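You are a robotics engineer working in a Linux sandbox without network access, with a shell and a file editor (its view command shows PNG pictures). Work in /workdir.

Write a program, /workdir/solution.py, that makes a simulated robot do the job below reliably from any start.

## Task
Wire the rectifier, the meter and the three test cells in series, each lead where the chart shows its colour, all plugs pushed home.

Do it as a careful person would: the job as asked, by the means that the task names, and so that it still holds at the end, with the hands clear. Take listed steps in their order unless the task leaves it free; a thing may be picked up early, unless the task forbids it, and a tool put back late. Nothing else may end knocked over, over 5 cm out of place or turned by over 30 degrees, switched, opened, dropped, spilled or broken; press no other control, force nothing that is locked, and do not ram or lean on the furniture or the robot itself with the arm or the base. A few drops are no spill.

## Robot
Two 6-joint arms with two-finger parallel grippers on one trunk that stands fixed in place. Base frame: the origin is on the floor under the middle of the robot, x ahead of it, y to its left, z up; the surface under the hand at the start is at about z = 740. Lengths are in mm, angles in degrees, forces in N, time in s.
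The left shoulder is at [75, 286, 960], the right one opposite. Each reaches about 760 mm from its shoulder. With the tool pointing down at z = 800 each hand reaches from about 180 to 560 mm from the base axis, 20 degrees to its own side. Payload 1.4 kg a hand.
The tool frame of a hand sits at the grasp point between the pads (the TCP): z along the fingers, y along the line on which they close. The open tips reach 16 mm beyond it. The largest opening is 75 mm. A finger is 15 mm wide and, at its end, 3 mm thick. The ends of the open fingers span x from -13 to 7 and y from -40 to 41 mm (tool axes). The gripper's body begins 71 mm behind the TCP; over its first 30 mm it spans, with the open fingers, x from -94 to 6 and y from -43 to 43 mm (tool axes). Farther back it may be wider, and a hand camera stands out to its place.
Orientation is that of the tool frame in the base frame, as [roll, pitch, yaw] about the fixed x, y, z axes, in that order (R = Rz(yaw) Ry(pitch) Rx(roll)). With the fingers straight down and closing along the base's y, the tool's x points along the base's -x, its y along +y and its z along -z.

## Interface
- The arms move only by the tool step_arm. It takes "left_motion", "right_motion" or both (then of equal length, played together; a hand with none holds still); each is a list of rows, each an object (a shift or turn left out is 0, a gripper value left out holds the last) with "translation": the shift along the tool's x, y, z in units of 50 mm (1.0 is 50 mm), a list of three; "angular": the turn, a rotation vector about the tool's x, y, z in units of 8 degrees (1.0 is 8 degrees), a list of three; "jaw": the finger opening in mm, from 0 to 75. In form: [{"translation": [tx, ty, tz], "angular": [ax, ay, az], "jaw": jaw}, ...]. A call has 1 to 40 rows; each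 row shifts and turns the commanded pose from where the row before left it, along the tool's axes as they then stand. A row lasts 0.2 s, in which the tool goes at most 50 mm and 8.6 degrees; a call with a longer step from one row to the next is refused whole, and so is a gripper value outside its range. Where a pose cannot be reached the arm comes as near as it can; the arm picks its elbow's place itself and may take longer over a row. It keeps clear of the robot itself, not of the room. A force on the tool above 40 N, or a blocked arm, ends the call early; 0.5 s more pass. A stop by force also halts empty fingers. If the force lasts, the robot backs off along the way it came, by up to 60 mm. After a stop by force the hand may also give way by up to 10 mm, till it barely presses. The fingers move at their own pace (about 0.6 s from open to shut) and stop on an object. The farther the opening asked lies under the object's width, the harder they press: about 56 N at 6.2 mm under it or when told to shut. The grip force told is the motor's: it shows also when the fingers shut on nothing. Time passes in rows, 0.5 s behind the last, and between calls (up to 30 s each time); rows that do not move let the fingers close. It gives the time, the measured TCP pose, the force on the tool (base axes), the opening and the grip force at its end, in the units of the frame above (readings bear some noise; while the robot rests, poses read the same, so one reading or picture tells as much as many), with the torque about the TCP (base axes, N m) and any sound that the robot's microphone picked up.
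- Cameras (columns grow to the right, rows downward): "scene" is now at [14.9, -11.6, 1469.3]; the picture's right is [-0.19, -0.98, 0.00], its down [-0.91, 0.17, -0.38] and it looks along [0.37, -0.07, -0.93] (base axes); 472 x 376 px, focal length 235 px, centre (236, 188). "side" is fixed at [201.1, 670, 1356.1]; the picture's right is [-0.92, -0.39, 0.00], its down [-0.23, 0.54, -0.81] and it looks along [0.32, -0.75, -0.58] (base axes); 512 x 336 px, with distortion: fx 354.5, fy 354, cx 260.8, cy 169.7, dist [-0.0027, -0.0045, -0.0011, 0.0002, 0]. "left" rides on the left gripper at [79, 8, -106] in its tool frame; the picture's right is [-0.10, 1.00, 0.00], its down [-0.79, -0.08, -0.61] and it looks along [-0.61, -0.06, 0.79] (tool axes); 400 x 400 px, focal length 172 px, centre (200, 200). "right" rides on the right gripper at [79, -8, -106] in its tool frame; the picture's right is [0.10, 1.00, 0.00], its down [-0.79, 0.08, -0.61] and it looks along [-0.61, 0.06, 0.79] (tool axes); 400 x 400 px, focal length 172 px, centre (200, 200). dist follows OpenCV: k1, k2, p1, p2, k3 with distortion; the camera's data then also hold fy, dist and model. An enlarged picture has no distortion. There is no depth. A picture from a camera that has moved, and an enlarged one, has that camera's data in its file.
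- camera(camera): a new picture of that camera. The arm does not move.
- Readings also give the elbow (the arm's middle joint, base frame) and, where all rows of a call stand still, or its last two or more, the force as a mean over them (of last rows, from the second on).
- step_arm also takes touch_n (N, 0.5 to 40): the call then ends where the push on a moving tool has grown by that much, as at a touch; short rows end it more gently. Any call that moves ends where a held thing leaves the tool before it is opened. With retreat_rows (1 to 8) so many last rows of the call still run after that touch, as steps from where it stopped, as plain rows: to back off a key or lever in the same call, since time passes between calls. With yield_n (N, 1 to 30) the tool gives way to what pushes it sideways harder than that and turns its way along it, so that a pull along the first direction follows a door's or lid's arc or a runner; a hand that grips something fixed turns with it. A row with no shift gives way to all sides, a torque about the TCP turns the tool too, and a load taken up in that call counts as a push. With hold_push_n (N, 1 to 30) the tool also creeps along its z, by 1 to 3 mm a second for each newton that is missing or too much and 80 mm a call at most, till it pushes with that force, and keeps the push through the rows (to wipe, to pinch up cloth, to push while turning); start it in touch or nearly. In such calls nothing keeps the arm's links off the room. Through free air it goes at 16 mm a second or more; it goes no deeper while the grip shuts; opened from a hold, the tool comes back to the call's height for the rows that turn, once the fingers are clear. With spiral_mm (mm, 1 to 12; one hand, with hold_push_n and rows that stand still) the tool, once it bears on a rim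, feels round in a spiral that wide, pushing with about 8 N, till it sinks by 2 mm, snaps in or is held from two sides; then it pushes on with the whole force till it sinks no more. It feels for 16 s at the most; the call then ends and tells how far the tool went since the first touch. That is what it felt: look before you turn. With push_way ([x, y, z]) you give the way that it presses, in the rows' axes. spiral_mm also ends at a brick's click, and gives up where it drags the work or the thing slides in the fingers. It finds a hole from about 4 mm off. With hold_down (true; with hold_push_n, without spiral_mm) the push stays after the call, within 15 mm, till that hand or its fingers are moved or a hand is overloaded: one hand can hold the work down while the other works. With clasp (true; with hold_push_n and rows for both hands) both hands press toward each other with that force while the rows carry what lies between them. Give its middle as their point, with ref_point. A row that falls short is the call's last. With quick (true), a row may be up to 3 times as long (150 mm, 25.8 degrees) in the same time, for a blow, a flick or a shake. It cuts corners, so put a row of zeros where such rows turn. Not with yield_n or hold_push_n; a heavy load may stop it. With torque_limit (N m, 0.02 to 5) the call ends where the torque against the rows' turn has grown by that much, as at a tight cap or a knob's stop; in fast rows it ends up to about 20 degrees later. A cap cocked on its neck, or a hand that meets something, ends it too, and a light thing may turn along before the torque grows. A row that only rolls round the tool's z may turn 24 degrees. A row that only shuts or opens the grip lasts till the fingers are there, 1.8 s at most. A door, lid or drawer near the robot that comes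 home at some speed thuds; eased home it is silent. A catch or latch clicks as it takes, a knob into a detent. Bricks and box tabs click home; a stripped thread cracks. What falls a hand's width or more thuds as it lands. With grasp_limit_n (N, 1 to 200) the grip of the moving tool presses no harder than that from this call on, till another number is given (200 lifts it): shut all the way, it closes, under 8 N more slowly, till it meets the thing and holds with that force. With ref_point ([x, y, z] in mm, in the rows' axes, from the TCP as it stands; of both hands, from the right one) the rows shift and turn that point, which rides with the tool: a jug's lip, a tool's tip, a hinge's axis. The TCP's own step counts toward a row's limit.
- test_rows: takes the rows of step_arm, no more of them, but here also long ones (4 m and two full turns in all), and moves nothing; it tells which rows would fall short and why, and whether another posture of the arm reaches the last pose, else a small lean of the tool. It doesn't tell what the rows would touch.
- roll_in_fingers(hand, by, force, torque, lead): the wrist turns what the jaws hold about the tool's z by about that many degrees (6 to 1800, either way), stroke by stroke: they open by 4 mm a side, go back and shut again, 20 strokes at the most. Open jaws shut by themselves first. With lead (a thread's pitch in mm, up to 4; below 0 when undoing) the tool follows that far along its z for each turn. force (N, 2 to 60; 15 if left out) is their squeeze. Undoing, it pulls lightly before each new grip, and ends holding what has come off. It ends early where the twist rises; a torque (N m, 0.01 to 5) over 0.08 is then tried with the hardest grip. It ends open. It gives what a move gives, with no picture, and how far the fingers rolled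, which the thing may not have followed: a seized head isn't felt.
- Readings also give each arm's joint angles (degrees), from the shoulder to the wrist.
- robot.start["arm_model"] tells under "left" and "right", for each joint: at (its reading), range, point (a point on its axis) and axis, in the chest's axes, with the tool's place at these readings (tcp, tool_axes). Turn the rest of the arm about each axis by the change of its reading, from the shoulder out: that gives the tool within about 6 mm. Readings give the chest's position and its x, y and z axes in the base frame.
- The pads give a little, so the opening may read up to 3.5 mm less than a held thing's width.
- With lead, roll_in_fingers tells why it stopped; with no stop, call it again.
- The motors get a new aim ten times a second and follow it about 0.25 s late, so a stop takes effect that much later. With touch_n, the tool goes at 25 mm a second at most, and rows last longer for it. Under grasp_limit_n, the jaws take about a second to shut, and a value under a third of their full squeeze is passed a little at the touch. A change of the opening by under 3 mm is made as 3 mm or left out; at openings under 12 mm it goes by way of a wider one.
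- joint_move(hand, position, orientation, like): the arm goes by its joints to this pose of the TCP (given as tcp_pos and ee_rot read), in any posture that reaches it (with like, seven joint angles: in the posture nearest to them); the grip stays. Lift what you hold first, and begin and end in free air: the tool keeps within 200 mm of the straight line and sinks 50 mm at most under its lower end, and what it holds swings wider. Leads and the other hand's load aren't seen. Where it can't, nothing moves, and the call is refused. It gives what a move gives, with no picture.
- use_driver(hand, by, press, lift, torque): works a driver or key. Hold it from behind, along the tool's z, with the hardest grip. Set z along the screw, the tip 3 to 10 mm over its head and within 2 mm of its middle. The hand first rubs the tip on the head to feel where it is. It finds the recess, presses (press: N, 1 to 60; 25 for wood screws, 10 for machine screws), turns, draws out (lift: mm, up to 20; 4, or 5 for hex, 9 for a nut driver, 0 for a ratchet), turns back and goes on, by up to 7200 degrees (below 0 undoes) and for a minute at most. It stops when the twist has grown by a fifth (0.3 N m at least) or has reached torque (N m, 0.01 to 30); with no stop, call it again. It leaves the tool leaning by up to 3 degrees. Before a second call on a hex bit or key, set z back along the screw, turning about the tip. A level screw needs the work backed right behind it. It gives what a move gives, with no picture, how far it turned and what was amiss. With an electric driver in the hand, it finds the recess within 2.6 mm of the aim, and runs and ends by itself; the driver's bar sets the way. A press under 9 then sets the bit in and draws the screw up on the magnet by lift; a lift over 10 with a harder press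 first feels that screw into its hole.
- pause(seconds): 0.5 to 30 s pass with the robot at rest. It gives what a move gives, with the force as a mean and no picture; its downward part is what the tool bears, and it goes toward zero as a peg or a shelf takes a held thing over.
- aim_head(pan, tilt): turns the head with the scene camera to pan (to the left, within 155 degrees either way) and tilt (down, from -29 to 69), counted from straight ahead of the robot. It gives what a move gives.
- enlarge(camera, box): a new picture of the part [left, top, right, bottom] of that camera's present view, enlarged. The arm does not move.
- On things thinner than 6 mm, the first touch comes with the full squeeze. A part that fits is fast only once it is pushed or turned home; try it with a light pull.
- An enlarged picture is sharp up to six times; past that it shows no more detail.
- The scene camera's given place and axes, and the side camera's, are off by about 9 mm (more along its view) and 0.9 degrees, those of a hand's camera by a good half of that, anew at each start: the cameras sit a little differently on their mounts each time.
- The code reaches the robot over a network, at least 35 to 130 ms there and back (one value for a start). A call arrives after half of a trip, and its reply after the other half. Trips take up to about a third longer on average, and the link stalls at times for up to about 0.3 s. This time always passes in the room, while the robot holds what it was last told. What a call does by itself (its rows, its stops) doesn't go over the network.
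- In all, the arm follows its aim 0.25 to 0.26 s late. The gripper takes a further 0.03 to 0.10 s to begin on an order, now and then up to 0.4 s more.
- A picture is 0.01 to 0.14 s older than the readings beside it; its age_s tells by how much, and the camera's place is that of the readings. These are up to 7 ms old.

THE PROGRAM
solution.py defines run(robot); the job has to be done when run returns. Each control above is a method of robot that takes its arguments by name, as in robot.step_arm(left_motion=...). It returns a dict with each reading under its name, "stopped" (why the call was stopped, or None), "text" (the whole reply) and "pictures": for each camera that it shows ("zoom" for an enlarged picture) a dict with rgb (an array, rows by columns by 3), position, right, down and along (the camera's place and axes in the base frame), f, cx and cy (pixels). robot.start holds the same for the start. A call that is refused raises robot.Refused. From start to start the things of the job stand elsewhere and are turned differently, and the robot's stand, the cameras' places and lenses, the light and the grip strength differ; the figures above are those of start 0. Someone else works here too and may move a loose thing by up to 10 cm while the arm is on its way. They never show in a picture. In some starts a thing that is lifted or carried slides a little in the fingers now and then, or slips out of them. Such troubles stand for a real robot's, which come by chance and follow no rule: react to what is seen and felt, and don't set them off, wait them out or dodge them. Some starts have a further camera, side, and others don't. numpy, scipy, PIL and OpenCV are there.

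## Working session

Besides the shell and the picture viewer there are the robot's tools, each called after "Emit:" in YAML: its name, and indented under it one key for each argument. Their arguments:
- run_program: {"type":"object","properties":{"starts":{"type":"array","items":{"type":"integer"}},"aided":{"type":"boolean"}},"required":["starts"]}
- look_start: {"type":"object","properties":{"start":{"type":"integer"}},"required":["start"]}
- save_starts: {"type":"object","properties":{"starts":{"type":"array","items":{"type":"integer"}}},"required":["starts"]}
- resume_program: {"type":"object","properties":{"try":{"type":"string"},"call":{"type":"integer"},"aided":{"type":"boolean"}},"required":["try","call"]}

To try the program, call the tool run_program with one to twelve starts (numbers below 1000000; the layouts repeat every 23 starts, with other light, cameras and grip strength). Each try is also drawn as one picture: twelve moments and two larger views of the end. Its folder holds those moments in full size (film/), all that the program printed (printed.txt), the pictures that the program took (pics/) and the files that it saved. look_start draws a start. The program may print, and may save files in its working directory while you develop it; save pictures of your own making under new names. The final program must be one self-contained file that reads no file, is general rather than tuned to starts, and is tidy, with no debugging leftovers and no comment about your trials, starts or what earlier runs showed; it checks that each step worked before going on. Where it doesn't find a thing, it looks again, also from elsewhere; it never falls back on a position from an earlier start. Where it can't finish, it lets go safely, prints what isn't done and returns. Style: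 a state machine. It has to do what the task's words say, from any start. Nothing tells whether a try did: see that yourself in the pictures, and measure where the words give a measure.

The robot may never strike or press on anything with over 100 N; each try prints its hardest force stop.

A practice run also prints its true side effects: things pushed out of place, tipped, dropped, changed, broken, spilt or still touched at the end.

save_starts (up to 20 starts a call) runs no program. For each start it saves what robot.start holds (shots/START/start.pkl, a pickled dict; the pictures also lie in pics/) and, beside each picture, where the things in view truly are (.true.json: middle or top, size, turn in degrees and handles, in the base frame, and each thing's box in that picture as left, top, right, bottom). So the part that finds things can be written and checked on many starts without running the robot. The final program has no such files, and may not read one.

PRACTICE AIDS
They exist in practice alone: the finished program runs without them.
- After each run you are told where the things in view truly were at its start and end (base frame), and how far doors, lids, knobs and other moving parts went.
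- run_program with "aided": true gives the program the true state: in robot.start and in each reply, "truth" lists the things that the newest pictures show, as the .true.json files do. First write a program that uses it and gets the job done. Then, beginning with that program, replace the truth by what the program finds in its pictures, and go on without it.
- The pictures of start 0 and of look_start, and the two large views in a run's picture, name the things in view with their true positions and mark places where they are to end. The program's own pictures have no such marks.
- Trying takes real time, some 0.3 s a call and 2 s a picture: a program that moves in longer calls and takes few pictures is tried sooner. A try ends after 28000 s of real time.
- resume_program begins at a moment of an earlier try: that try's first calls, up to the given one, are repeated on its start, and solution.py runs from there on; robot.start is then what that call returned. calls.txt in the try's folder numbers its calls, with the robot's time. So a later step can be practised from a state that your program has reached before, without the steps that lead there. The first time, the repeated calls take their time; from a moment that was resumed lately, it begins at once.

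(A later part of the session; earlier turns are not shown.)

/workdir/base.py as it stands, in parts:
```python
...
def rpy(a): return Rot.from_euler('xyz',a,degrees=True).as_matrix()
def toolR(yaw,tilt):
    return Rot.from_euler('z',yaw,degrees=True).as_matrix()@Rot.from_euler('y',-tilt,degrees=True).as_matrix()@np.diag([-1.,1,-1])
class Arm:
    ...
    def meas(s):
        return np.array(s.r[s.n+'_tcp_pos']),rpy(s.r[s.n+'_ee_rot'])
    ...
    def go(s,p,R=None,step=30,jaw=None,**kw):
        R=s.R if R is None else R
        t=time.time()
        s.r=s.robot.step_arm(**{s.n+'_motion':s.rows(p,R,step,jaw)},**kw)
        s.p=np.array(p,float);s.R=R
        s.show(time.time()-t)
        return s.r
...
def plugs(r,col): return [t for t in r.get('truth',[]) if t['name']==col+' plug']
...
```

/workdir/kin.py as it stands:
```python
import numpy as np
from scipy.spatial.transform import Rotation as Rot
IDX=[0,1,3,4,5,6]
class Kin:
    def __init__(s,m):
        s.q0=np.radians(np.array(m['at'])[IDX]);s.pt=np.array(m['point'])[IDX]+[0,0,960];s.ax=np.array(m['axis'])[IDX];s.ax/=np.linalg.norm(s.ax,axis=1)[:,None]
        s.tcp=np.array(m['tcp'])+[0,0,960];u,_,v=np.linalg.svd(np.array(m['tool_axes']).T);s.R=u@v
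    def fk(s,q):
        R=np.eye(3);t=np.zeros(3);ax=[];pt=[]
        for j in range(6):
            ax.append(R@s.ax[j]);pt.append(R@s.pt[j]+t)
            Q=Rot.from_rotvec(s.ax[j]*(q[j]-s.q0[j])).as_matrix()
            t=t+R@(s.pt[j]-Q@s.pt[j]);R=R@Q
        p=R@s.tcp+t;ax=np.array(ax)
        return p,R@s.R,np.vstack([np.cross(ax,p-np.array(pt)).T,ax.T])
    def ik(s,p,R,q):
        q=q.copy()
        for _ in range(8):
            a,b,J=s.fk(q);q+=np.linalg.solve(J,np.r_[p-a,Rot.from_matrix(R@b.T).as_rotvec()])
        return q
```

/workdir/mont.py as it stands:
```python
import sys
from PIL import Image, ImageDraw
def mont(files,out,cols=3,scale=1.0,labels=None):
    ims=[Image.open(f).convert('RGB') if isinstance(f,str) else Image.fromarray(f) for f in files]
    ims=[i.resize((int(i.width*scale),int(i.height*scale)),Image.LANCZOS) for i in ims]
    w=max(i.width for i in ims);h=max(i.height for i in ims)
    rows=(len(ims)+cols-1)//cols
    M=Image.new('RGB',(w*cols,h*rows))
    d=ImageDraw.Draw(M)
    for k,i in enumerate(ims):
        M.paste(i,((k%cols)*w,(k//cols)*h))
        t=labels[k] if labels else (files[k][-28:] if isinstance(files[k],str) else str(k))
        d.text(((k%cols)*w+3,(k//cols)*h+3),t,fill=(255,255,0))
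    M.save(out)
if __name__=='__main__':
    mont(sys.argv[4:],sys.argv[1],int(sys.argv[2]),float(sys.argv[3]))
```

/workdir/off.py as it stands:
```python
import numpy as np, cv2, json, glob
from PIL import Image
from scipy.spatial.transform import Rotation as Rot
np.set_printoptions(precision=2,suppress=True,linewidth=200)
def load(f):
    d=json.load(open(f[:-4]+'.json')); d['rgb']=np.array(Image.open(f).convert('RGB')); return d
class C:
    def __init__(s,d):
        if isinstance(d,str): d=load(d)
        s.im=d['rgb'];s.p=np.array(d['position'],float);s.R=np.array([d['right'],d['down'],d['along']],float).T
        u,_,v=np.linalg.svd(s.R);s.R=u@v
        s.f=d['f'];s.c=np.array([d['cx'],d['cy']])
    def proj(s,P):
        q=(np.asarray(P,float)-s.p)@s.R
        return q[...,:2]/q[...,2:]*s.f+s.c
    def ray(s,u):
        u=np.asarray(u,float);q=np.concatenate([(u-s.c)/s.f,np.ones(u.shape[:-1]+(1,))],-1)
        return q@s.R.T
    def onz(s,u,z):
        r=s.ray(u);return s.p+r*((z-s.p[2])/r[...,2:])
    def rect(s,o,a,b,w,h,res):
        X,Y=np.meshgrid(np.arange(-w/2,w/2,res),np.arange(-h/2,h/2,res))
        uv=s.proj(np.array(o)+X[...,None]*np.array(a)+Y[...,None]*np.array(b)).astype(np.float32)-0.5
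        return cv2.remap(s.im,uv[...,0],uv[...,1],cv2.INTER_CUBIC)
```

```bash
cd /workdir; python3 - <<'E'
import pickle
from base import *
from kin import *
np.set_printoptions(precision=1)
for run in('009_start0','009_start23'):
  log,m=pickle.load(open(f'runs/{run}/log.pkl','rb'))
  for name in('left','right'):
    K=Kin(m[name]);k=0
    print(run,name)
    for n,tag,p,R,r in log:
        if n!=name: continue
        k+=1
        if k>9: break
        qr=np.radians(np.array(r[n+'_joint angles'])[IDX])
        q=K.ik(np.array(r[n+'_tcp_pos']),rpy(r[n+'_ee_rot']),qr);qc=K.ik(p,R,qr)
        J=K.fk(q)[2];tau=J[:3].T@np.array(r[n+'_ft_force'])/1000+J[3:].T@np.array(r[n+'_ft_torque'])
        print(tag,np.array(r[n+'_tcp_pos'])-p,'dq',np.degrees(qc-q),'F',r[n+'_ft_force'],r[n+'_ft_torque'],'tau',tau,'kp',-tau/(qc-q))
E
```

```text
009_start0 left
x [ 0.1 -2.2  2.9] dq [-0.5  0.6  0.  -0.5 -0.7 -0.6] F [-2.0, 0.1, 2.0] [-0.01, -0.05, 0.05] tau [ 0.  -0.5  0.2  0.   0.   0. ] kp [   0.4   52.2 -283.2    4.7    3.6    3.4]
x [-0.6 -0.8  2.8] dq [-0.3  0.6 -0.2 -0.3 -0.5 -0.4] F [-0.9, 0.7, 0.8] [0.02, -0.03, 0.02] tau [-0.3 -0.2  0.1  0.   0.1 -0. ] kp [-54.3  15.9  43.2   8.9  15.5  -4.2]
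x [-2.3 -0.7  2.3] dq [-0.3  0.8 -0.4 -0.6 -0.4 -0.4] F [-3.1, -0.7, 1.9] [-0.01, -0.12, 0.07] tau [ 0.4 -0.4  0.5  0.2 -0.1  0.1] kp [ 81.5  27.7  82.4  18.2 -11.9  12.6]
x [-7.  -0.8  1.9] dq [-0.4  1.4 -0.8 -1.5 -0.6 -0.5] F [-7.6, 1.1, 5.2] [-0.09, -0.13, 0.0] tau [-0.1 -0.9  1.5  0.6  0.1  0. ] kp [-15.8  38.4 105.5  22.7   8.4   1.8]
x [-11.8  -0.6   0.1] dq [-0.4  1.7 -1.  -2.9 -0.4 -0.3] F [-10.5, -0.1, 9.7] [0.01, -0.07, 0.07] tau [ 0.5 -2.2  1.4  0.6 -0.   0. ] kp [61.7 73.1 84.  12.5 -0.8  8.5]
x [-25.9  -0.4  -4.4] dq [-0.7  2.7 -1.8 -5.9 -0.6 -0.3] F [0.6, -0.1, -0.3] [-0.02, 0.08, 0.01] tau [ 0.   0.1 -0.1 -0.  -0.   0. ] kp [ 0.3 -1.9 -2.8 -0.1 -2.5  4.1]
x [-31.2  -0.8  -4.9] dq [-0.9  3.2 -2.7 -6.1 -0.7 -0.4] F [-7.5, -0.2, 6.1] [-0.02, -0.14, 0.05] tau [ 0.4 -1.3  1.2  0.6 -0.   0.1] kp [24.4 22.9 24.7  5.7 -3.5  7.9]
x [-41.1  -0.7  -5.3] dq [-0.9  4.4 -3.9 -7.6 -0.5 -0.3] F [-17.6, 1.7, 11.8] [-0.27, -1.39, -0.17] tau [ 0.3 -3.1  2.5  0.9 -0.  -0. ] kp [16.  39.8 37.3  6.4 -3.8 -3.7]
x [-25.2  -1.1  -7.5] dq [-0.7  2.  -1.7 -5.5 -0.3 -0.1] F [1.8, -0.2, -1.0] [-0.01, 0.04, -0.02] tau [ 0.   0.1 -0.4 -0.2 -0.   0. ] kp [  1.6  -3.3 -14.8  -2.2  -8.    0.4]
009_start0 right
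x [ 1.2 -1.7  1.9] dq [ 0.3  0.3 -0.1  0.2  0.   0. ] F [-1.6, 0.1, 0.9] [0.0, -0.02, -0.04] tau [ 0.2 -0.1  0.3  0.1 -0.   0. ] kp [-46.3  29.4 147.5 -49.1  71.3 -98.6]
x [ 0.  -1.7  1.7] dq [ 0.2  0.4 -0.3  0.1 -0.  -0. ] F [-2.5, -0.4, 2.4] [0.0, -0.1, -0.03] tau [ 0.1 -0.7  0.2  0.1  0.1  0. ] kp [-44.7  96.2  38.  -29.7 118.7  12.7]
x [-4.6 -1.8  1.3] dq [-0.1  0.9 -0.6 -1.1 -0.2 -0.1] F [-5.6, -1.7, 4.9] [0.07, -0.09, -0.02] tau [ 0.  -1.2  0.8  0.4  0.2 -0. ] kp [27.9 74.  80.8 19.8 41.  -4.5]
x [-9.5 -2.   1. ] dq [-0.3  1.5 -1.  -2.1 -0.2  0. ] F [-8.5, -1.5, 6.3] [-0.01, -0.11, -0.07] tau [ 0.5 -1.3  1.4  0.7  0.2 -0. ] kp [86.1 50.5 83.5 20.4 44.1 92. ]
x [-14.2  -1.9   0.2] dq [-0.6  1.9 -1.1 -3.4 -0.3  0. ] F [-11.3, -0.6, 8.9] [-0.02, -0.14, -0.08] tau [ 1.2 -2.   1.6  0.9 -0.   0. ] kp [115.8  62.5  82.1  14.3  -2.7 -68.9]
x [-23.2  -1.7  -1.1] dq [-1.1  2.6 -1.6 -5.5 -0.4  0.1] F [-14.4, -1.5, 12.8] [-0.08, -0.12, -0.1] tau [ 1.3 -3.1  1.8  1.2  0.1 -0.1] kp [67.  67.  64.7 12.2 21.9 34.5]
x [-32.4  -1.6  -2.7] dq [-1.5  3.3 -2.  -7.8 -0.4  0. ] F [-17.6, -0.6, 15.0] [-0.14, -0.18, -0.13] tau [ 2.1 -3.5  2.2  1.6 -0.  -0. ] kp [78.4 62.3 64.7 11.6 -1.1 83.1]
x [-50.8  -3.5 -12.5] dq [-2.1  3.7 -4.1 -9.  -0.3 -0.4] F [-0.4, 0.4, -2.1] [-0.03, 0.04, 0.02] tau [ 0.2  0.9  0.7  0.3 -0.1 -0. ] kp [  6.6 -14.9   9.8   2.  -24.6  -1.6]
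x [-44.2  -1.4  -8.9] dq [-2.1  3.5 -3.2 -8.6 -0.2 -0.5] F [1.1, -0.1, -1.2] [0.0, 0.02, 0.02] tau [-0.2  0.3 -0.1 -0.1  0.  -0. ] kp [-4.7 -5.2 -0.9 -0.4  5.6 -2.2]
009_start23 left
x [0.6 0.2 3.1] dq [-0.   0.5 -0.2  0.2 -0.2 -0.2] F [-2.1, 0.4, 1.7] [-0.01, -0.01, 0.02] tau [-0.1 -0.3  0.4  0.1  0.1  0. ] kp [-283.1   33.9   97.3  -50.7   19.5    1. ]
x [0.4 0.5 2.9] dq [ 0.   0.5 -0.3  0.3 -0.1 -0.1] F [-1.9, 1.0, 1.0] [0.03, -0.06, 0.04] tau [-0.4 -0.1  0.5  0.2  0.2 -0. ] kp [707.8  12.5  94.5 -41.3  79.2 -18. ]
x [-2.4  0.3  2.5] dq [-0.1  0.9 -0.5 -0.3 -0.2 -0.2] F [-4.3, 0.3, 3.4] [0.02, -0.14, 0.03] tau [ 0.  -0.8  0.6  0.2  0.1 -0. ] kp [33.8 51.6 68.2 32.5 21.3 -2.7]
x [-7.4  0.6  1.9] dq [-0.1  1.5 -1.1 -1.2 -0.2 -0.2] F [-7.0, -0.3, 5.3] [-0.02, -0.19, 0.03] tau [ 0.4 -1.2  1.1  0.4 -0.1  0. ] kp [188.9  44.8  58.5  18.2 -18.   16.4]
x [-11.9   0.5   1.1] dq [-0.2  1.9 -1.5 -2.1 -0.2 -0.1] F [-10.2, 0.0, 8.2] [0.03, -0.16, 0.05] tau [ 0.4 -1.7  1.6  0.7  0.   0. ] kp [108.7  50.9  62.4  18.5   2.8   6.8]
x [-25.1   0.6  -1.8] dq [-0.5  3.2 -2.6 -4.6 -0.4 -0.2] F [0.8, 0.1, -0.8] [0.04, 0.04, -0.02] tau [-0.1  0.2 -0.  -0.   0.  -0. ] kp [ -6.3  -4.2  -1.1  -0.1   4.  -15. ]
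x [-31.5   0.7  -2. ] dq [-0.6  3.9 -3.6 -5.1 -0.4 -0.2] F [-7.5, -1.1, 6.2] [-0.01, -0.19, 0.05] tau [ 0.7 -1.4  1.   0.5 -0.2  0.1] kp [ 75.4  20.6  16.3   5.5 -29.7  28.3]
x [-41.    0.8  -3.9] dq [-0.7  4.7 -4.2 -7.3 -0.4 -0.2] F [-15.6, 1.0, 10.2] [-0.16, -0.96, -0.1] tau [ 0.4 -2.4  2.5  1.  -0.  -0. ] kp [30.2 28.6 34.9  8.1 -7.1 -2.2]
x [-24.5   0.4  -4.6] dq [-0.4  2.5 -2.5 -4.2 -0.1  0. ] F [2.2, -0.2, -2.1] [-0.04, 0.07, -0.01] tau [-0.   0.5 -0.3 -0.1 -0.1  0. ] kp [ -0.7 -11.7  -6.   -1.4 -26.5 -78.9]
009_start23 right
x [0.1 0.3 2.6] dq [-0.2  0.4 -0.2  0.1 -0.6 -0.4] F [-2.0, -0.6, 0.8] [0.05, -0.03, -0.03] tau [ 0.  -0.   0.6  0.2  0.   0. ] kp [   1.1    4.2  149.3 -101.     3.2    3.9]
x [-0.5  0.5  1.6] dq [-0.3  0.3 -0.3  0.2 -0.7 -0.5] F [-1.6, 0.8, 0.8] [0.01, -0.02, -0.01] tau [ 0.5 -0.2  0.2  0.1 -0.2  0. ] kp [104.9  32.5  45.5 -26.2 -13.7   6. ]
x [-4.8  0.   1.4] dq [-0.5  0.8 -0.5 -0.9 -0.7 -0.3] F [-4.7, 0.4, 3.2] [0.0, -0.13, -0.05] tau [ 0.8 -0.8  0.6  0.3 -0.1  0.1] kp [93.4 52.4 65.8 15.8 -7.7  9.4]
x [-9.2 -0.2  0.6] dq [-0.6  1.2 -0.6 -2.4 -0.5 -0.2] F [-7.9, 0.0, 5.9] [-0.03, -0.07, -0.1] tau [ 1.  -1.3  1.1  0.6 -0.1  0. ] kp [ 96.8  59.3 110.3  14.4  -6.6  11.3]
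x [-13.9  -0.2   0.1] dq [-0.9  1.7 -1.  -3.2 -0.5 -0.2] F [-9.7, -1.3, 8.2] [-0.06, -0.09, -0.08] tau [ 0.7 -1.9  1.3  0.8  0.2 -0. ] kp [ 49.5  62.7  74.3  13.6  17.  -14.5]
x [-23.3   0.1  -1.5] dq [-1.4  2.5 -1.4 -5.6 -0.6 -0.3] F [-13.8, -1.2, 11.1] [-0.13, -0.12, -0.08] tau [ 1.4 -2.4  2.   1.3  0.1 -0.1] kp [ 57.4  57.1  82.4  12.9   9.  -19.8]
x [-38.1  -0.3  -3.6] dq [-2.1  3.9 -3.8 -6.1 -1.  -0.7] F [1.4, 0.4, 0.1] [-0.07, 0.08, -0.02] tau [-0.1 -0.2 -0.5 -0.2  0.  -0. ] kp [-1.4  2.8 -7.6 -2.   2.3 -1.5]
x [-43.7  -1.5  -4.3] dq [-2.2  4.5 -4.8 -6.4 -1.1 -0.8] F [-7.2, -0.2, 4.6] [0.06, -0.21, -0.05] tau [ 0.9 -1.   1.2  0.7 -0.1  0.1] kp [22.4 12.4 14.   5.8 -4.7  4.8]
x [-34.9  -0.9  -5.5] dq [-1.8  3.3 -3.5 -5.4 -0.6 -0.5] F [2.6, -0.2, -1.5] [-0.02, 0.05, 0.04] tau [-0.4  0.3 -0.5 -0.2  0.1 -0.1] kp [-12.7  -4.6  -7.6  -2.6   7.4  -5.9]
```

```bash
cd /workdir; grep -h "stopped in" runs/009_start*/printed.txt | sed 's/J \[[^]]*\]//' | cut -c1-330 | head -5
cat kin.py >> base.py; cat >> base.py <<'E'
KP=np.array([80,70,80,10.5,10,10.])
LOG=open('log.txt','a',buffering=1) if False else None
E
cat base.py > solution.py; cat >> solution.py <<'E'
def run(robot):
    f=open('log.txt','w',buffering=1)
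    def P(*a): print(*a,file=f)
    K=Kin(pickle.loads(AM)['left'])
    L=Arm(robot,'left');n='left'
    L.p=np.array([427.3,110.5,796.]);L.R=toolR(0,38)
    def qm():
        p,R=L.meas();return K.ik(p,R,np.radians(np.array(L.r[n+'_joint angles'])[IDX]))
    def goq(qs):
        rows=[]
        for q in qs:
            p,R,_=K.fk(q);rows+=L.rows(p,R,20);L.p=p;L.R=R
        L.r=robot.step_arm(left_motion=rows)
        p,R=L.meas()
        P('  meas',p,'rot',np.degrees(Rot.from_matrix(R@toolR(0,38).T).as_rotvec()),'cmd-meas',L.p-p,'dq',np.degrees(qs[-1]-qm()),'F',L.r['left_ft_force'],L.r['stopped'],[l for l in L.r['text'].split('\n') if not any(l.startswith(k) for k in('time','left','right_','chest','head'))])
    def tip():
        r=robot.enlarge(camera='right',box=[170,140,240,210])
        t=max(plugs(r,'red'),key=lambda t:t['centre'][2]);y=np.radians(t['yaw']+90);e=np.radians(t['tilt']-90)
        T=np.array(t['centre'])+28*np.array([np.cos(y)*np.cos(e),np.sin(y),np.sin(e)])
        P('   TIP',T,t['yaw'],t['tilt'],t['foot_top_z']);return T
    off=np.array([45.8,3.6,-11.8])
    R0=toolR(0,38)
    def place(goal,tol=0.5):
        for k in range(12):
            p,R=L.meas();e=goal-(p+R@R0.T@off)
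            if k and np.abs(e[1:]).max()<tol and abs(e[0])<1: break
            q=qm();qc=K.ik(L.p,L.R,q);qt=K.ik(goal-off,R0,q)
            goq([qc+(qt-q)*(1 if k==0 else .7)])
        P('placed',k,e)
    place(np.array([491,111.2,780]))
    tip()
    q=qm();qc=K.ik(L.p,L.R,q);p,R,J=K.fk(q)
    Jt=J[:3]+np.cross(J[3:].T,off).T
    per=Jt.T@np.array([1,0,0])/1000/KP
    adv=K.ik(p+[1,0,0],R,q)-q
    for F,a in((0,3),(2,3),(4,4),(6,6),(8,8),(10,10),(12,14),(14,18),(16,20),(18,20)):
        got=L.meas()[0][0]-p[0]
        a=min(20,max(3,got+2))
        P('F',F,'adv',a)
        goq([qc+adv*a+per*F]);tip()
        if L.r['stopped']: break
E
python3 - <<'E'
import pickle
s=pickle.load(open('/workdir/shots/0/start.pkl','rb'))
open('/workdir/solution.py','a').write('AM=%r\n'%pickle.dumps(s['arm_model']))
E
```

```text
left t 12.1 cmd [500. 255. 790.] err [-25.9  -0.4  -4.4] rerr [ 0.9  5.  -0. ] F [0.6, -0.1, -0.3] w 0.0 0.0  stop stopped in row 4 (left hand): the force on the tool passed its limit at 40 N (the readings are from after the stop); the commanded pose is now the measured one [] 0.0s
left t 36.6 cmd [455. 255. 725.] err [-24.8   0.4  30.1] rerr [1.3 2.2 0.2] F [-4.1, -0.6, 1.7] w 0.0 0.2  stop stopped in row 2 (left hand): the force on the tool passed its limit at 45 N (the readings are from after the stop); the commanded pose is now the measured one [] 0.0s
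right t 63.9 cmd [ 520. -160.  790.] err [-50.8  -3.5 -12.5] rerr [-3.5  8.7  1.5] F [-0.4, 0.4, -2.1] w 0.0 0.0  stop stopped in row 2 (right hand): the force on the tool passed its limit at 40 N (the readings are from after the stop); the commanded pose is now the measured one [] 0.0s
right t 85.8 cmd [ 455. -160.  725.] err [-49.1  -6.2  36. ] rerr [-5.   4.8  1.2] F [-2.9, 0.9, 3.7] w 0.0 0.1  stop stopped in row 2 (right hand): the force on the tool passed its limit at 42 N (the readings are from after the stop); the commanded pose is now the measured one [] 0.0s
left t 12.0 cmd [500. 255. 790.] err [-25.1   0.6  -1.8] rerr [ 0.7  4.  -0.1] F [0.8, 0.1, -0.8] w 0.0 0.1  stop stopped in row 3 (left hand): the force on the tool passed its limit at 40 N (the readings are from after the stop); the commanded pose is now the measured one [] 0.0s
```

Emit:
resume_program:
  try: "006_start0"
  call: 21
  aided: true

```text
start 0: the program ran to its end; ended at 37 s after 33 calls; force stops 0; side effects: tc red lead a is still touched; picture: runs/010_start0/film.png
truly, at the start (base frame, mm): red lead middle [322.0, 43.0, 743.0]; red plug middle [408.0, 66.0, 746.0], turned -101.0 degrees; red plug middle [392.0, -12.0, 746.0], turned -101.0 degrees; yellow lead middle [328.0, 192.0, 743.0]; yellow plug middle [413.0, 220.0, 746.0], turned -98.0 degrees; yellow plug middle [401.0, 141.0, 746.0], turned -98.0 degrees; green lead middle [252.0, -296.0, 743.0]; green plug middle [310.0, -228.0, 746.0], turned -66.0 degrees; green plug middle [342.0, -301.0, 746.0], turned -66.0 degrees; blue lead middle [344.0, -92.0, 743.0]; blue plug middle [426.0, -57.0, 746.0], turned -94.0 degrees; blue plug middle [422.0, -137.0, 746.0], turned -94.0 degrees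; black lead middle [200.0, -76.0, 633.0]; black plug middle [313.0, -400.0, 746.0], turned -117.0 degrees; black plug middle [301.0, 259.0, 746.0], turned -56.0 degrees
truly, at the end (base frame, mm): red lead middle [374.0, 84.0, 758.0]; red plug middle [480.0, 110.0, 780.0], turned -90.0 degrees; red plug middle [394.0, -13.0, 746.0], turned -137.0 degrees; yellow lead middle [328.0, 192.0, 743.0]; yellow plug middle [413.0, 220.0, 746.0], turned -98.0 degrees; yellow plug middle [401.0, 141.0, 746.0], turned -98.0 degrees; green lead middle [252.0, -296.0, 743.0]; green plug middle [310.0, -228.0, 746.0], turned -66.0 degrees; green plug middle [342.0, -301.0, 746.0], turned -66.0 degrees; blue lead middle [344.0, -92.0, 743.0]; blue plug middle [426.0, -57.0, 746.0], turned -94.0 degrees; blue plug middle [422.0, -137.0, 746.0], turned -94.0 degrees; black lead middle [200.0, -76.0, 633.0]; black plug middle [313.0, -400.0, 746.0], turned -117.0 degrees; black plug middle [301.0, 259.0, 746.0], turned -56.0 degrees
```

```bash
cd /workdir; cat runs/010_start0/log.txt;  python3 mont.py v/a.png 6 0.75 $(ls runs/010_start0/pics/*zoom.png | head -12)
```

```text
  meas [445.2 106.9 790.5] rot [ 0.  -0.1  0.4] cmd-meas [ 1.4  1.8 -0.1] dq [-0.3  0.2 -0.3  0.3  0.  -0.1] F [-5.7, 4.6, 2.0] None []
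  meas [445.7 107.8 790.8] rot [-0.1 -0.1  0.4] cmd-meas [0.9 1.4 0.5] dq [-0.2  0.  -0.3  0.4 -0.1 -0.3] F [-2.1, 0.7, 0.5] None []
  meas [444.9 108.7 790.3] rot [0.  0.3 0. ] cmd-meas [1.4 0.3 1.7] dq [-0.  -0.1 -0.3  0.3  0.2 -0.2] F [-0.4, 1.4, -0.3] None []
  meas [446.4 107.5 791.9] rot [-0.1  0.1  0. ] cmd-meas [0.1 0.8 1.1] dq [ 0.  -0.2  0.1  0.1  0.3 -0.2] F [3.9, -2.4, -0.7] None []
  meas [445.3 108.4 790.6] rot [ 0.   0.3 -0. ] cmd-meas [ 0.4 -0.1  2.4] dq [ 0.2 -0.4  0.1  0.   0.5 -0.1] F [1.1, -0.4, -0.7] None []
  meas [445.2 108.3 790.9] rot [0.3 0.1 0. ] cmd-meas [ 0.4 -0.5  2.9] dq [ 0.1 -0.5  0.2 -0.1  0.2 -0. ] F [0.7, -1.5, 0.0] None []
  meas [444.5 109.1 791.3] rot [0.3 0.1 0. ] cmd-meas [ 1.1 -1.8  3.1] dq [ 0.2 -0.4  0.  -0.2  0.1  0.1] F [2.6, -2.0, -1.5] None []
  meas [444.7 109.1 791.6] rot [0.2 0.2 0.1] cmd-meas [ 1.4 -2.9  3.2] dq [ 0.3 -0.3  0.  -0.4  0.1  0. ] F [-2.7, 0.9, 0.2] None []
  meas [445.3 107.4 792.5] rot [ 0.1 -0.  -0. ] cmd-meas [ 1.1 -2.2  2.4] dq [ 0.2 -0.3  0.1 -0.5  0.1  0.1] F [-1.2, 0.9, -0.4] None []
  meas [445.4 107.4 792.6] rot [ 0.1 -0.  -0. ] cmd-meas [ 0.9 -2.1  1.9] dq [ 0.2 -0.3  0.3 -0.7  0.   0.1] F [-0.2, 0.5, 1.0] None []
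  meas [445.4 106.5 792.6] rot [-0.2 -0.3 -0.2] cmd-meas [ 0.8 -1.   1.3] dq [ 0.1 -0.1  0.  -0.2  0.1  0.2] F [5.8, -3.5, -1.8] None []
  meas [444.5 107.8 791.3] rot [-0.1 -0.  -0.1] cmd-meas [ 1.6 -1.6  2. ] dq [ 0.1 -0.1 -0.2 -0.1  0.2  0.2] F [-2.8, 2.0, -0.6] None []
placed 11 [-0.3  1.3 -1. ]
   TIP [491. 112. 779.] -90.0 90 [774.0, 785.0]
F 0 adv 3
  meas [446.9 106.7 793.1] rot [-0.2 -0.1 -0.1] cmd-meas [ 2.2 -0.4  0.2] dq [-0.1  0.2 -0.2 -0.3  0.1  0.1] F [-2.1, 1.2, 0.0] None []
   TIP [493. 111. 781.] -90.0 90 [775.0, 787.0]
F 2 adv 4.399999999999864
  meas [448.2 107.3 794. ] rot [-0.3 -0.1  0.2] cmd-meas [14.7 -3.3  8.2] dq [-0.2  0.2 -0.8 -2.6  0.9 -0.2] F [0.5, -1.0, -0.6] None []
   TIP [493. 110. 781.] -90.0 90 [776.0, 787.0]
F 4 adv 5.699999999999875
  meas [450.3 106.8 793.1] rot [-0.2 -0.3  0.3] cmd-meas [26.  -4.6 18.5] dq [-0.6 -0.4 -1.2 -4.5  1.4 -0.3] F [-8.7, 5.8, 1.1] None []
   TIP [495. 110. 780.] -90.0 90 [774.0, 786.0]
F 6 adv 7.799999999999898
  meas [453.1 107.4 792.7] rot [ 0.  -0.7  0.4] cmd-meas [37.  -6.7 28.8] dq [-0.9 -0.7 -1.9 -6.1  1.9 -0.3] F [-6.6, 0.6, 0.4] None []
   TIP [497. 110. 780.] -90.0 90 [774.0, 786.0]
F 8 adv 10.599999999999909
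  meas [458.  107.7 793. ] rot [-0.1 -1.1  0.6] cmd-meas [46.3 -7.9 39.1] dq [-1.1 -1.1 -2.3 -7.8  2.5 -0.3] F [-12.8, 2.8, 0.4] None []
   TIP [502.  110.  780.5] -90.0 91 [774.0, 786.0]
F 10 adv 15.499999999999886
  meas [460.3 108.3 793.4] rot [-0.2 -0.8  0.4] cmd-meas [60.  -8.6 49.9] dq [ -1.4  -0.9  -3.3 -10.1   3.6  -0.3] F [-17.7, 4.1, 1.8] None []
   TIP [503. 110. 780.] -90.0 90 [774.0, 786.0]
F 12 adv 17.799999999999898
  meas [461.4 108.5 794.3] rot [ 0.  -0.6  0.3] cmd-meas [71.7 -8.8 60.6] dq [ -1.7  -0.9  -3.8 -12.8   4.4  -0.3] F [-16.7, 2.7, -2.7] None []
   TIP [504. 110. 780.] -90.0 90 [774.0, 786.0]
F 14 adv 18.899999999999864
  meas [466.  108.9 795.2] rot [-0.2 -1.1  0.5] cmd-meas [78.4 -9.  71.7] dq [ -1.8  -1.3  -4.  -14.5   5.2  -0.3] F [-18.5, 2.2, -1.8] None ['heard: snap']
   TIP [508.  110.  779.5] -90.0 89 [774.0, 787.0]
F 16 adv 20
  meas [466.7 109.  795.5] rot [-0.2 -0.8  0.5] cmd-meas [88.4 -8.6 83.9] dq [ -2.   -1.6  -4.3 -17.2   6.1  -0.3] F [-18.7, 3.6, 3.1] None []
   TIP [508. 110. 780.] -90.0 88 [774.0, 787.0]
F 18 adv 20
  meas [462.2 107.8 792.9] rot [-0.1  0.4 -0.2] cmd-meas [102.1  -6.7  99.2] dq [ -2.5  -2.   -4.7 -20.4   7.7  -0.3] F [-1.3, -0.7, -0.7] stopped in row 1 (left hand): the arm was blocked; the commanded pose is now the measured one ['stops so far: 1', 'stopped in row 1 (left hand): the arm was blocked; the commanded pose is now the measured one']
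   TIP [508.  110.  779.5] -90.0 89 [774.0, 787.0]
```

```bash
cd /workdir
python3 - <<'E'
s=open('/workdir/solution.py').read()
i=s.index("    place(np.array([491,111.2,780]))");j=s.index("AM=")
s=s[:i]+'''    off=np.array([45.8,3.0,-12.2])
    def P2(*a): print(*a,file=g)
    g=open('log2.txt','w',buffering=1)
    for dy,dz in((0,0),(2,0),(0,2),(-2,0),(0,-2),(3,0),(0,3),(-3,0),(0,-3),(2,2),(-2,-2),(4,0),(0,-4),(0,4),(-4,0),(1,1)):
        place(np.array([486,110+dy,780+dz]),1.0)
        T0=tip();m0=L.meas()[0]
        robot.enlarge(camera='left',box=[160,140,240,220])
        q=qm();qc=K.ik(L.p,L.R,q);p,R,J=K.fk(q)
        Jt=J[:3]+np.cross(J[3:].T,off).T
        per=Jt.T@np.array([1,0,0])/1000/KP
        adv=K.ik(p+[1,0,0],R,q)-q
        out=[]
        for F,a in((0,6),(2,7),(5,8)):
            goq([qc+adv*a+per*F]);out.append((tip(),L.meas()[0]+off))
        P2(dy,dz,'pre',T0,m0+off,' -> ',*out)
        goq([qc+adv*8+per*2,qc+adv*6,qc-per*2,qc-adv*5-per*2] if out[-1][0][0]>494 else [qc+adv*8+per*2,qc+adv*6,qc-adv*3])
        if tip()[0]>491: goq([qc-adv*5-per*5]);tip()
        goq([qc-adv*3])
'''+s[j:]
open('/workdir/solution.py','w').write(s)
E
```

```text
(no output)
```

Emit:
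resume_program:
  try: "006_start0"
  call: 21
  aided: true

```text
start 0: the program ran to its end; ended at 153 s after 232 calls; force stops 0; side effects: tc red lead a is still touched; picture: runs/011_start0/film.png
truly, at the start (base frame, mm): red lead middle [322.0, 43.0, 743.0]; red plug middle [408.0, 66.0, 746.0], turned -101.0 degrees; red plug middle [392.0, -12.0, 746.0], turned -101.0 degrees; yellow lead middle [328.0, 192.0, 743.0]; yellow plug middle [413.0, 220.0, 746.0], turned -98.0 degrees; yellow plug middle [401.0, 141.0, 746.0], turned -98.0 degrees; green lead middle [252.0, -296.0, 743.0]; green plug middle [310.0, -228.0, 746.0], turned -66.0 degrees; green plug middle [342.0, -301.0, 746.0], turned -66.0 degrees; blue lead middle [344.0, -92.0, 743.0]; blue plug middle [426.0, -57.0, 746.0], turned -94.0 degrees; blue plug middle [422.0, -137.0, 746.0], turned -94.0 degrees; black lead middle [200.0, -76.0, 633.0]; black plug middle [313.0, -400.0, 746.0], turned -117.0 degrees; black plug middle [301.0, 259.0, 746.0], turned -56.0 degrees
truly, at the end (base frame, mm): red lead middle [357.0, 82.0, 757.0]; red plug middle [456.0, 116.0, 778.0], turned -90.0 degrees; red plug middle [394.0, -13.0, 746.0], turned -133.0 degrees; yellow lead middle [328.0, 192.0, 743.0]; yellow plug middle [413.0, 220.0, 746.0], turned -98.0 degrees; yellow plug middle [401.0, 141.0, 746.0], turned -98.0 degrees; green lead middle [252.0, -296.0, 743.0]; green plug middle [310.0, -228.0, 746.0], turned -66.0 degrees; green plug middle [342.0, -301.0, 746.0], turned -66.0 degrees; blue lead middle [344.0, -92.0, 743.0]; blue plug middle [426.0, -57.0, 746.0], turned -94.0 degrees; blue plug middle [422.0, -137.0, 746.0], turned -94.0 degrees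; black lead middle [200.0, -76.0, 633.0]; black plug middle [313.0, -400.0, 746.0], turned -117.0 degrees; black plug middle [301.0, 259.0, 746.0], turned -56.0 degrees
```

```bash
cd /workdir; sed 's/array//g' runs/011_start0/log2.txt; grep TIP runs/011_start0/log.txt | awk '{print $(NF-2)}' | tr '\n' ' '
```

```text
0 0 pre [487.  111.5 779. ] [486.8 110.2 779.1]  ->  (([493. , 111.5, 780. ]), ([492.5, 111. , 779.9])) (([494. , 110.5, 781. ]), ([494.4, 110.2, 781.1])) (([496. , 110.5, 780. ]), ([497.4, 110.1, 780.7]))
2 0 pre [486. 112. 780.] [485.7 111.3 780.6]  ->  (([492., 110., 785.]), ([492.2, 110.3, 784.3])) (([492., 110., 785.]), ([492.8, 110.7, 784.8])) (([492., 110., 785.]), ([493.6, 111.3, 785.4]))
0 2 pre [486. 110. 782.] [486.  110.  782.7]  ->  (([492. , 108. , 786.5]), ([492. , 108.7, 785.7])) (([492. , 108. , 786.5]), ([492.6, 108.8, 786. ])) (([492. , 108. , 786.5]), ([493.7, 108.9, 787.1]))
-2 0 pre [487. 110. 780.] [486.1 108.1 779.9]  ->  (([491., 109., 780.]), ([491. , 109. , 779.2])) (([493., 110., 781.]), ([494.1, 109.9, 781.1])) (([495., 110., 780.]), ([496.8, 110.3, 780.8]))
0 -2 pre [487. 111. 779.] [486.5 110.5 778.3]  ->  (([492., 110., 777.]), ([491.9, 109.7, 776.6])) (([492., 110., 777.]), ([492.9, 110.5, 777.7])) (([492., 110., 777.]), ([493.4, 111. , 777.8]))
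3 0 pre [486. 114. 779.] [485.8 112.5 779.1]  ->  (([492., 111., 784.]), ([491.9, 111.1, 783.6])) (([492., 111., 784.]), ([492.6, 111.8, 784. ])) (([492., 111., 784.]), ([493.6, 111.9, 784.9]))
0 3 pre [486. 111. 783.] [486.  110.7 782.9]  ->  (([491., 112., 782.]), ([491. , 111.5, 781.6])) (([493., 111., 782.]), ([493.5, 111. , 782.1])) (([494., 110., 781.]), ([495. , 111.2, 781.3]))
-3 0 pre [487. 108. 781.] [486.4 106.3 780.6]  ->  (([492., 106., 782.]), ([491.4, 105.8, 781.7])) (([492., 106., 782.]), ([492.3, 106. , 782.2])) (([492., 106., 782.]), ([493.3, 106.1, 783. ]))
0 -3 pre [486. 109. 777.] [485.6 109.3 777.7]  ->  (([492. , 110. , 782.5]), ([492.2, 109.3, 781.4])) (([494. , 110. , 780.5]), ([494.4, 109.7, 780.1])) (([496. , 110. , 780.5]), ([497.4, 110.3, 780.2]))
2 2 pre [486. 113. 783.] [485.6 112.6 783. ]  ->  (([492., 112., 786.]), ([492.2, 112.5, 785.6])) (([492., 112., 786.]), ([492.8, 112.9, 786.7])) (([492., 113., 786.]), ([493.6, 113.1, 787.1]))
-2 -2 pre [486. 108. 778.] [485.7 108.3 777.2]  ->  (([491., 108., 779.]), ([490.4, 107.8, 778.3])) (([494., 110., 780.]), ([494. , 109.5, 779.4])) (([496., 110., 780.]), ([497.6, 110.6, 780.3]))
4 0 pre [487. 115. 781.] [486.1 113.5 780.5]  ->  (([492., 114., 783.]), ([492. , 114.4, 783. ])) (([492., 114., 783.]), ([492.5, 114.2, 782.6])) (([492. , 113.5, 783. ]), ([493.7, 115.3, 783.4]))
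0 -4 pre [487. 111. 776.] [485.4 109.2 775.7]  ->  (([492., 108., 777.]), ([491.6, 107.8, 777. ])) (([492., 108., 777.]), ([492.3, 108.5, 777.2])) (([492., 109., 777.]), ([493.3, 109.3, 777.7]))
0 4 pre [487. 110. 785.] [486.3 109.3 784.8]  ->  (([492., 110., 787.]), ([491.9, 109.7, 787. ])) (([492., 110., 787.]), ([492.6, 109.8, 787.2])) (([492., 110., 787.]), ([494.1, 110.2, 787.8]))
-4 0 pre [487. 106. 780.] [486.5 105.8 780.2]  ->  (([492., 106., 780.]), ([491.5, 106. , 780. ])) (([492., 106., 780.]), ([492.8, 106.3, 780.3])) (([492., 106., 780.]), ([493.4, 106.9, 780.8]))
1 1 pre [485. 111. 781.] [485.4 111.3 781.1]  ->  (([492., 111., 784.]), ([491.9, 111.4, 784.1])) (([492., 111., 784.]), ([493. , 111.9, 784.1])) (([492., 112., 784.]), ([493.8, 112.1, 785.4]))
90 90 90 90 87 90 90 90 90 90 90 91 91 91 90 90 90 90 90 87 90 90 90 90 89 90 90 90 90 90 90 90 90 90 89 90 90 90 90 89 90 91 91 91 88 90 90 90 90 89 90 90 90 90 87 90 90 90 90 90 90 90 90 90 89 90 90 90 90 90 90 90 90 90 89 90 90 90 90 89 
```

```bash
cd /workdir
python3 - <<'E'
from off import *
from mont import mont
fs=[f for f in sorted(glob.glob('runs/011_start0/pics/*zoom.png')) if abs(load(f)['f']-862)<5]
print(len(fs));mont([fs[i] for i in (0,1,4,6,11,12,13,14)],'v/a.png',4,1.1)
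E
cat base.py > solution.py; cat >> solution.py <<'E'
def run(robot):
    L=Arm(robot,'left');R=Arm(robot,'right');Arm.show=lambda s,t=0:None
    log=[]
    def shot(cam,box=None):
        r=robot.enlarge(camera=cam,box=box) if box else robot.camera(camera=cam)
        log.append((cam,box,{k:v for k,v in r.items() if k!='pictures'},list(r['pictures'].values())[0]))
        return r
    L.go([270,450,1000],toolR(0,0));R.go([250,-470,1000],toolR(0,0))
    robot.aim_head(pan=-8,tilt=56)
    r=shot('scene');c=r['pictures']['scene']
    Rc=np.array([c['right'],c['down'],c['along']]).T
    def box(P,half):
        q=(np.array(P)-c['position'])@Rc;u=q[:2]/q[2]*c['f']+[c['cx'],c['cy']];h=half*c['f']/q[2]
        return [int(u[0]-h),int(u[1]-h*.8),int(u[0]+h),int(u[1]+h*.8)]
    for y in(220,-80,-380): shot('scene',box([430,y,750],210))
    shot('scene',box([680,-80,1020],330))
    T=robot.start['truth'];ym=np.mean([t['centre'][1] for t in T if t['name']=='black plug'])
    for A,ys,cols in((L,(290,130,0),('yellow','red','black')),(R,(-90,-200,-330),('blue','green','black'))):
        for y in ys:
            A.go([400,y+ym+60,835],toolR(0,38),jaw=75);shot(A.n,[100,70,300,270])
        for col in cols:
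            t=sorted([t for t in T if t['name']==col+' plug'],key=lambda t:t['centre'][1])[-1 if A is L else 0]
            yaw=t['yaw']+90;d=np.array([np.cos(np.radians(yaw)),np.sin(np.radians(yaw)),0]);g=np.array(t['centre'])-d*20
            A.go(g+[0,0,70],toolR(yaw,38),jaw=32);shot(A.n,[120,70,280,230])
            A.go(g+[0,0,35]);shot(A.n,[150,125,250,225])
            A.go(g+[0,0,70])
        for jaw in(75,11):
            A.go([400,ys[1],830],toolR(0,10),jaw=jaw);shot(A.n,[140,130,260,250])
        A.go([280,450*np.sign(ys[1]),950],toolR(0,10))
    pickle.dump((log,robot.start['arm_model'],T),open('log.pkl','wb'))
E
```

```text
16
```

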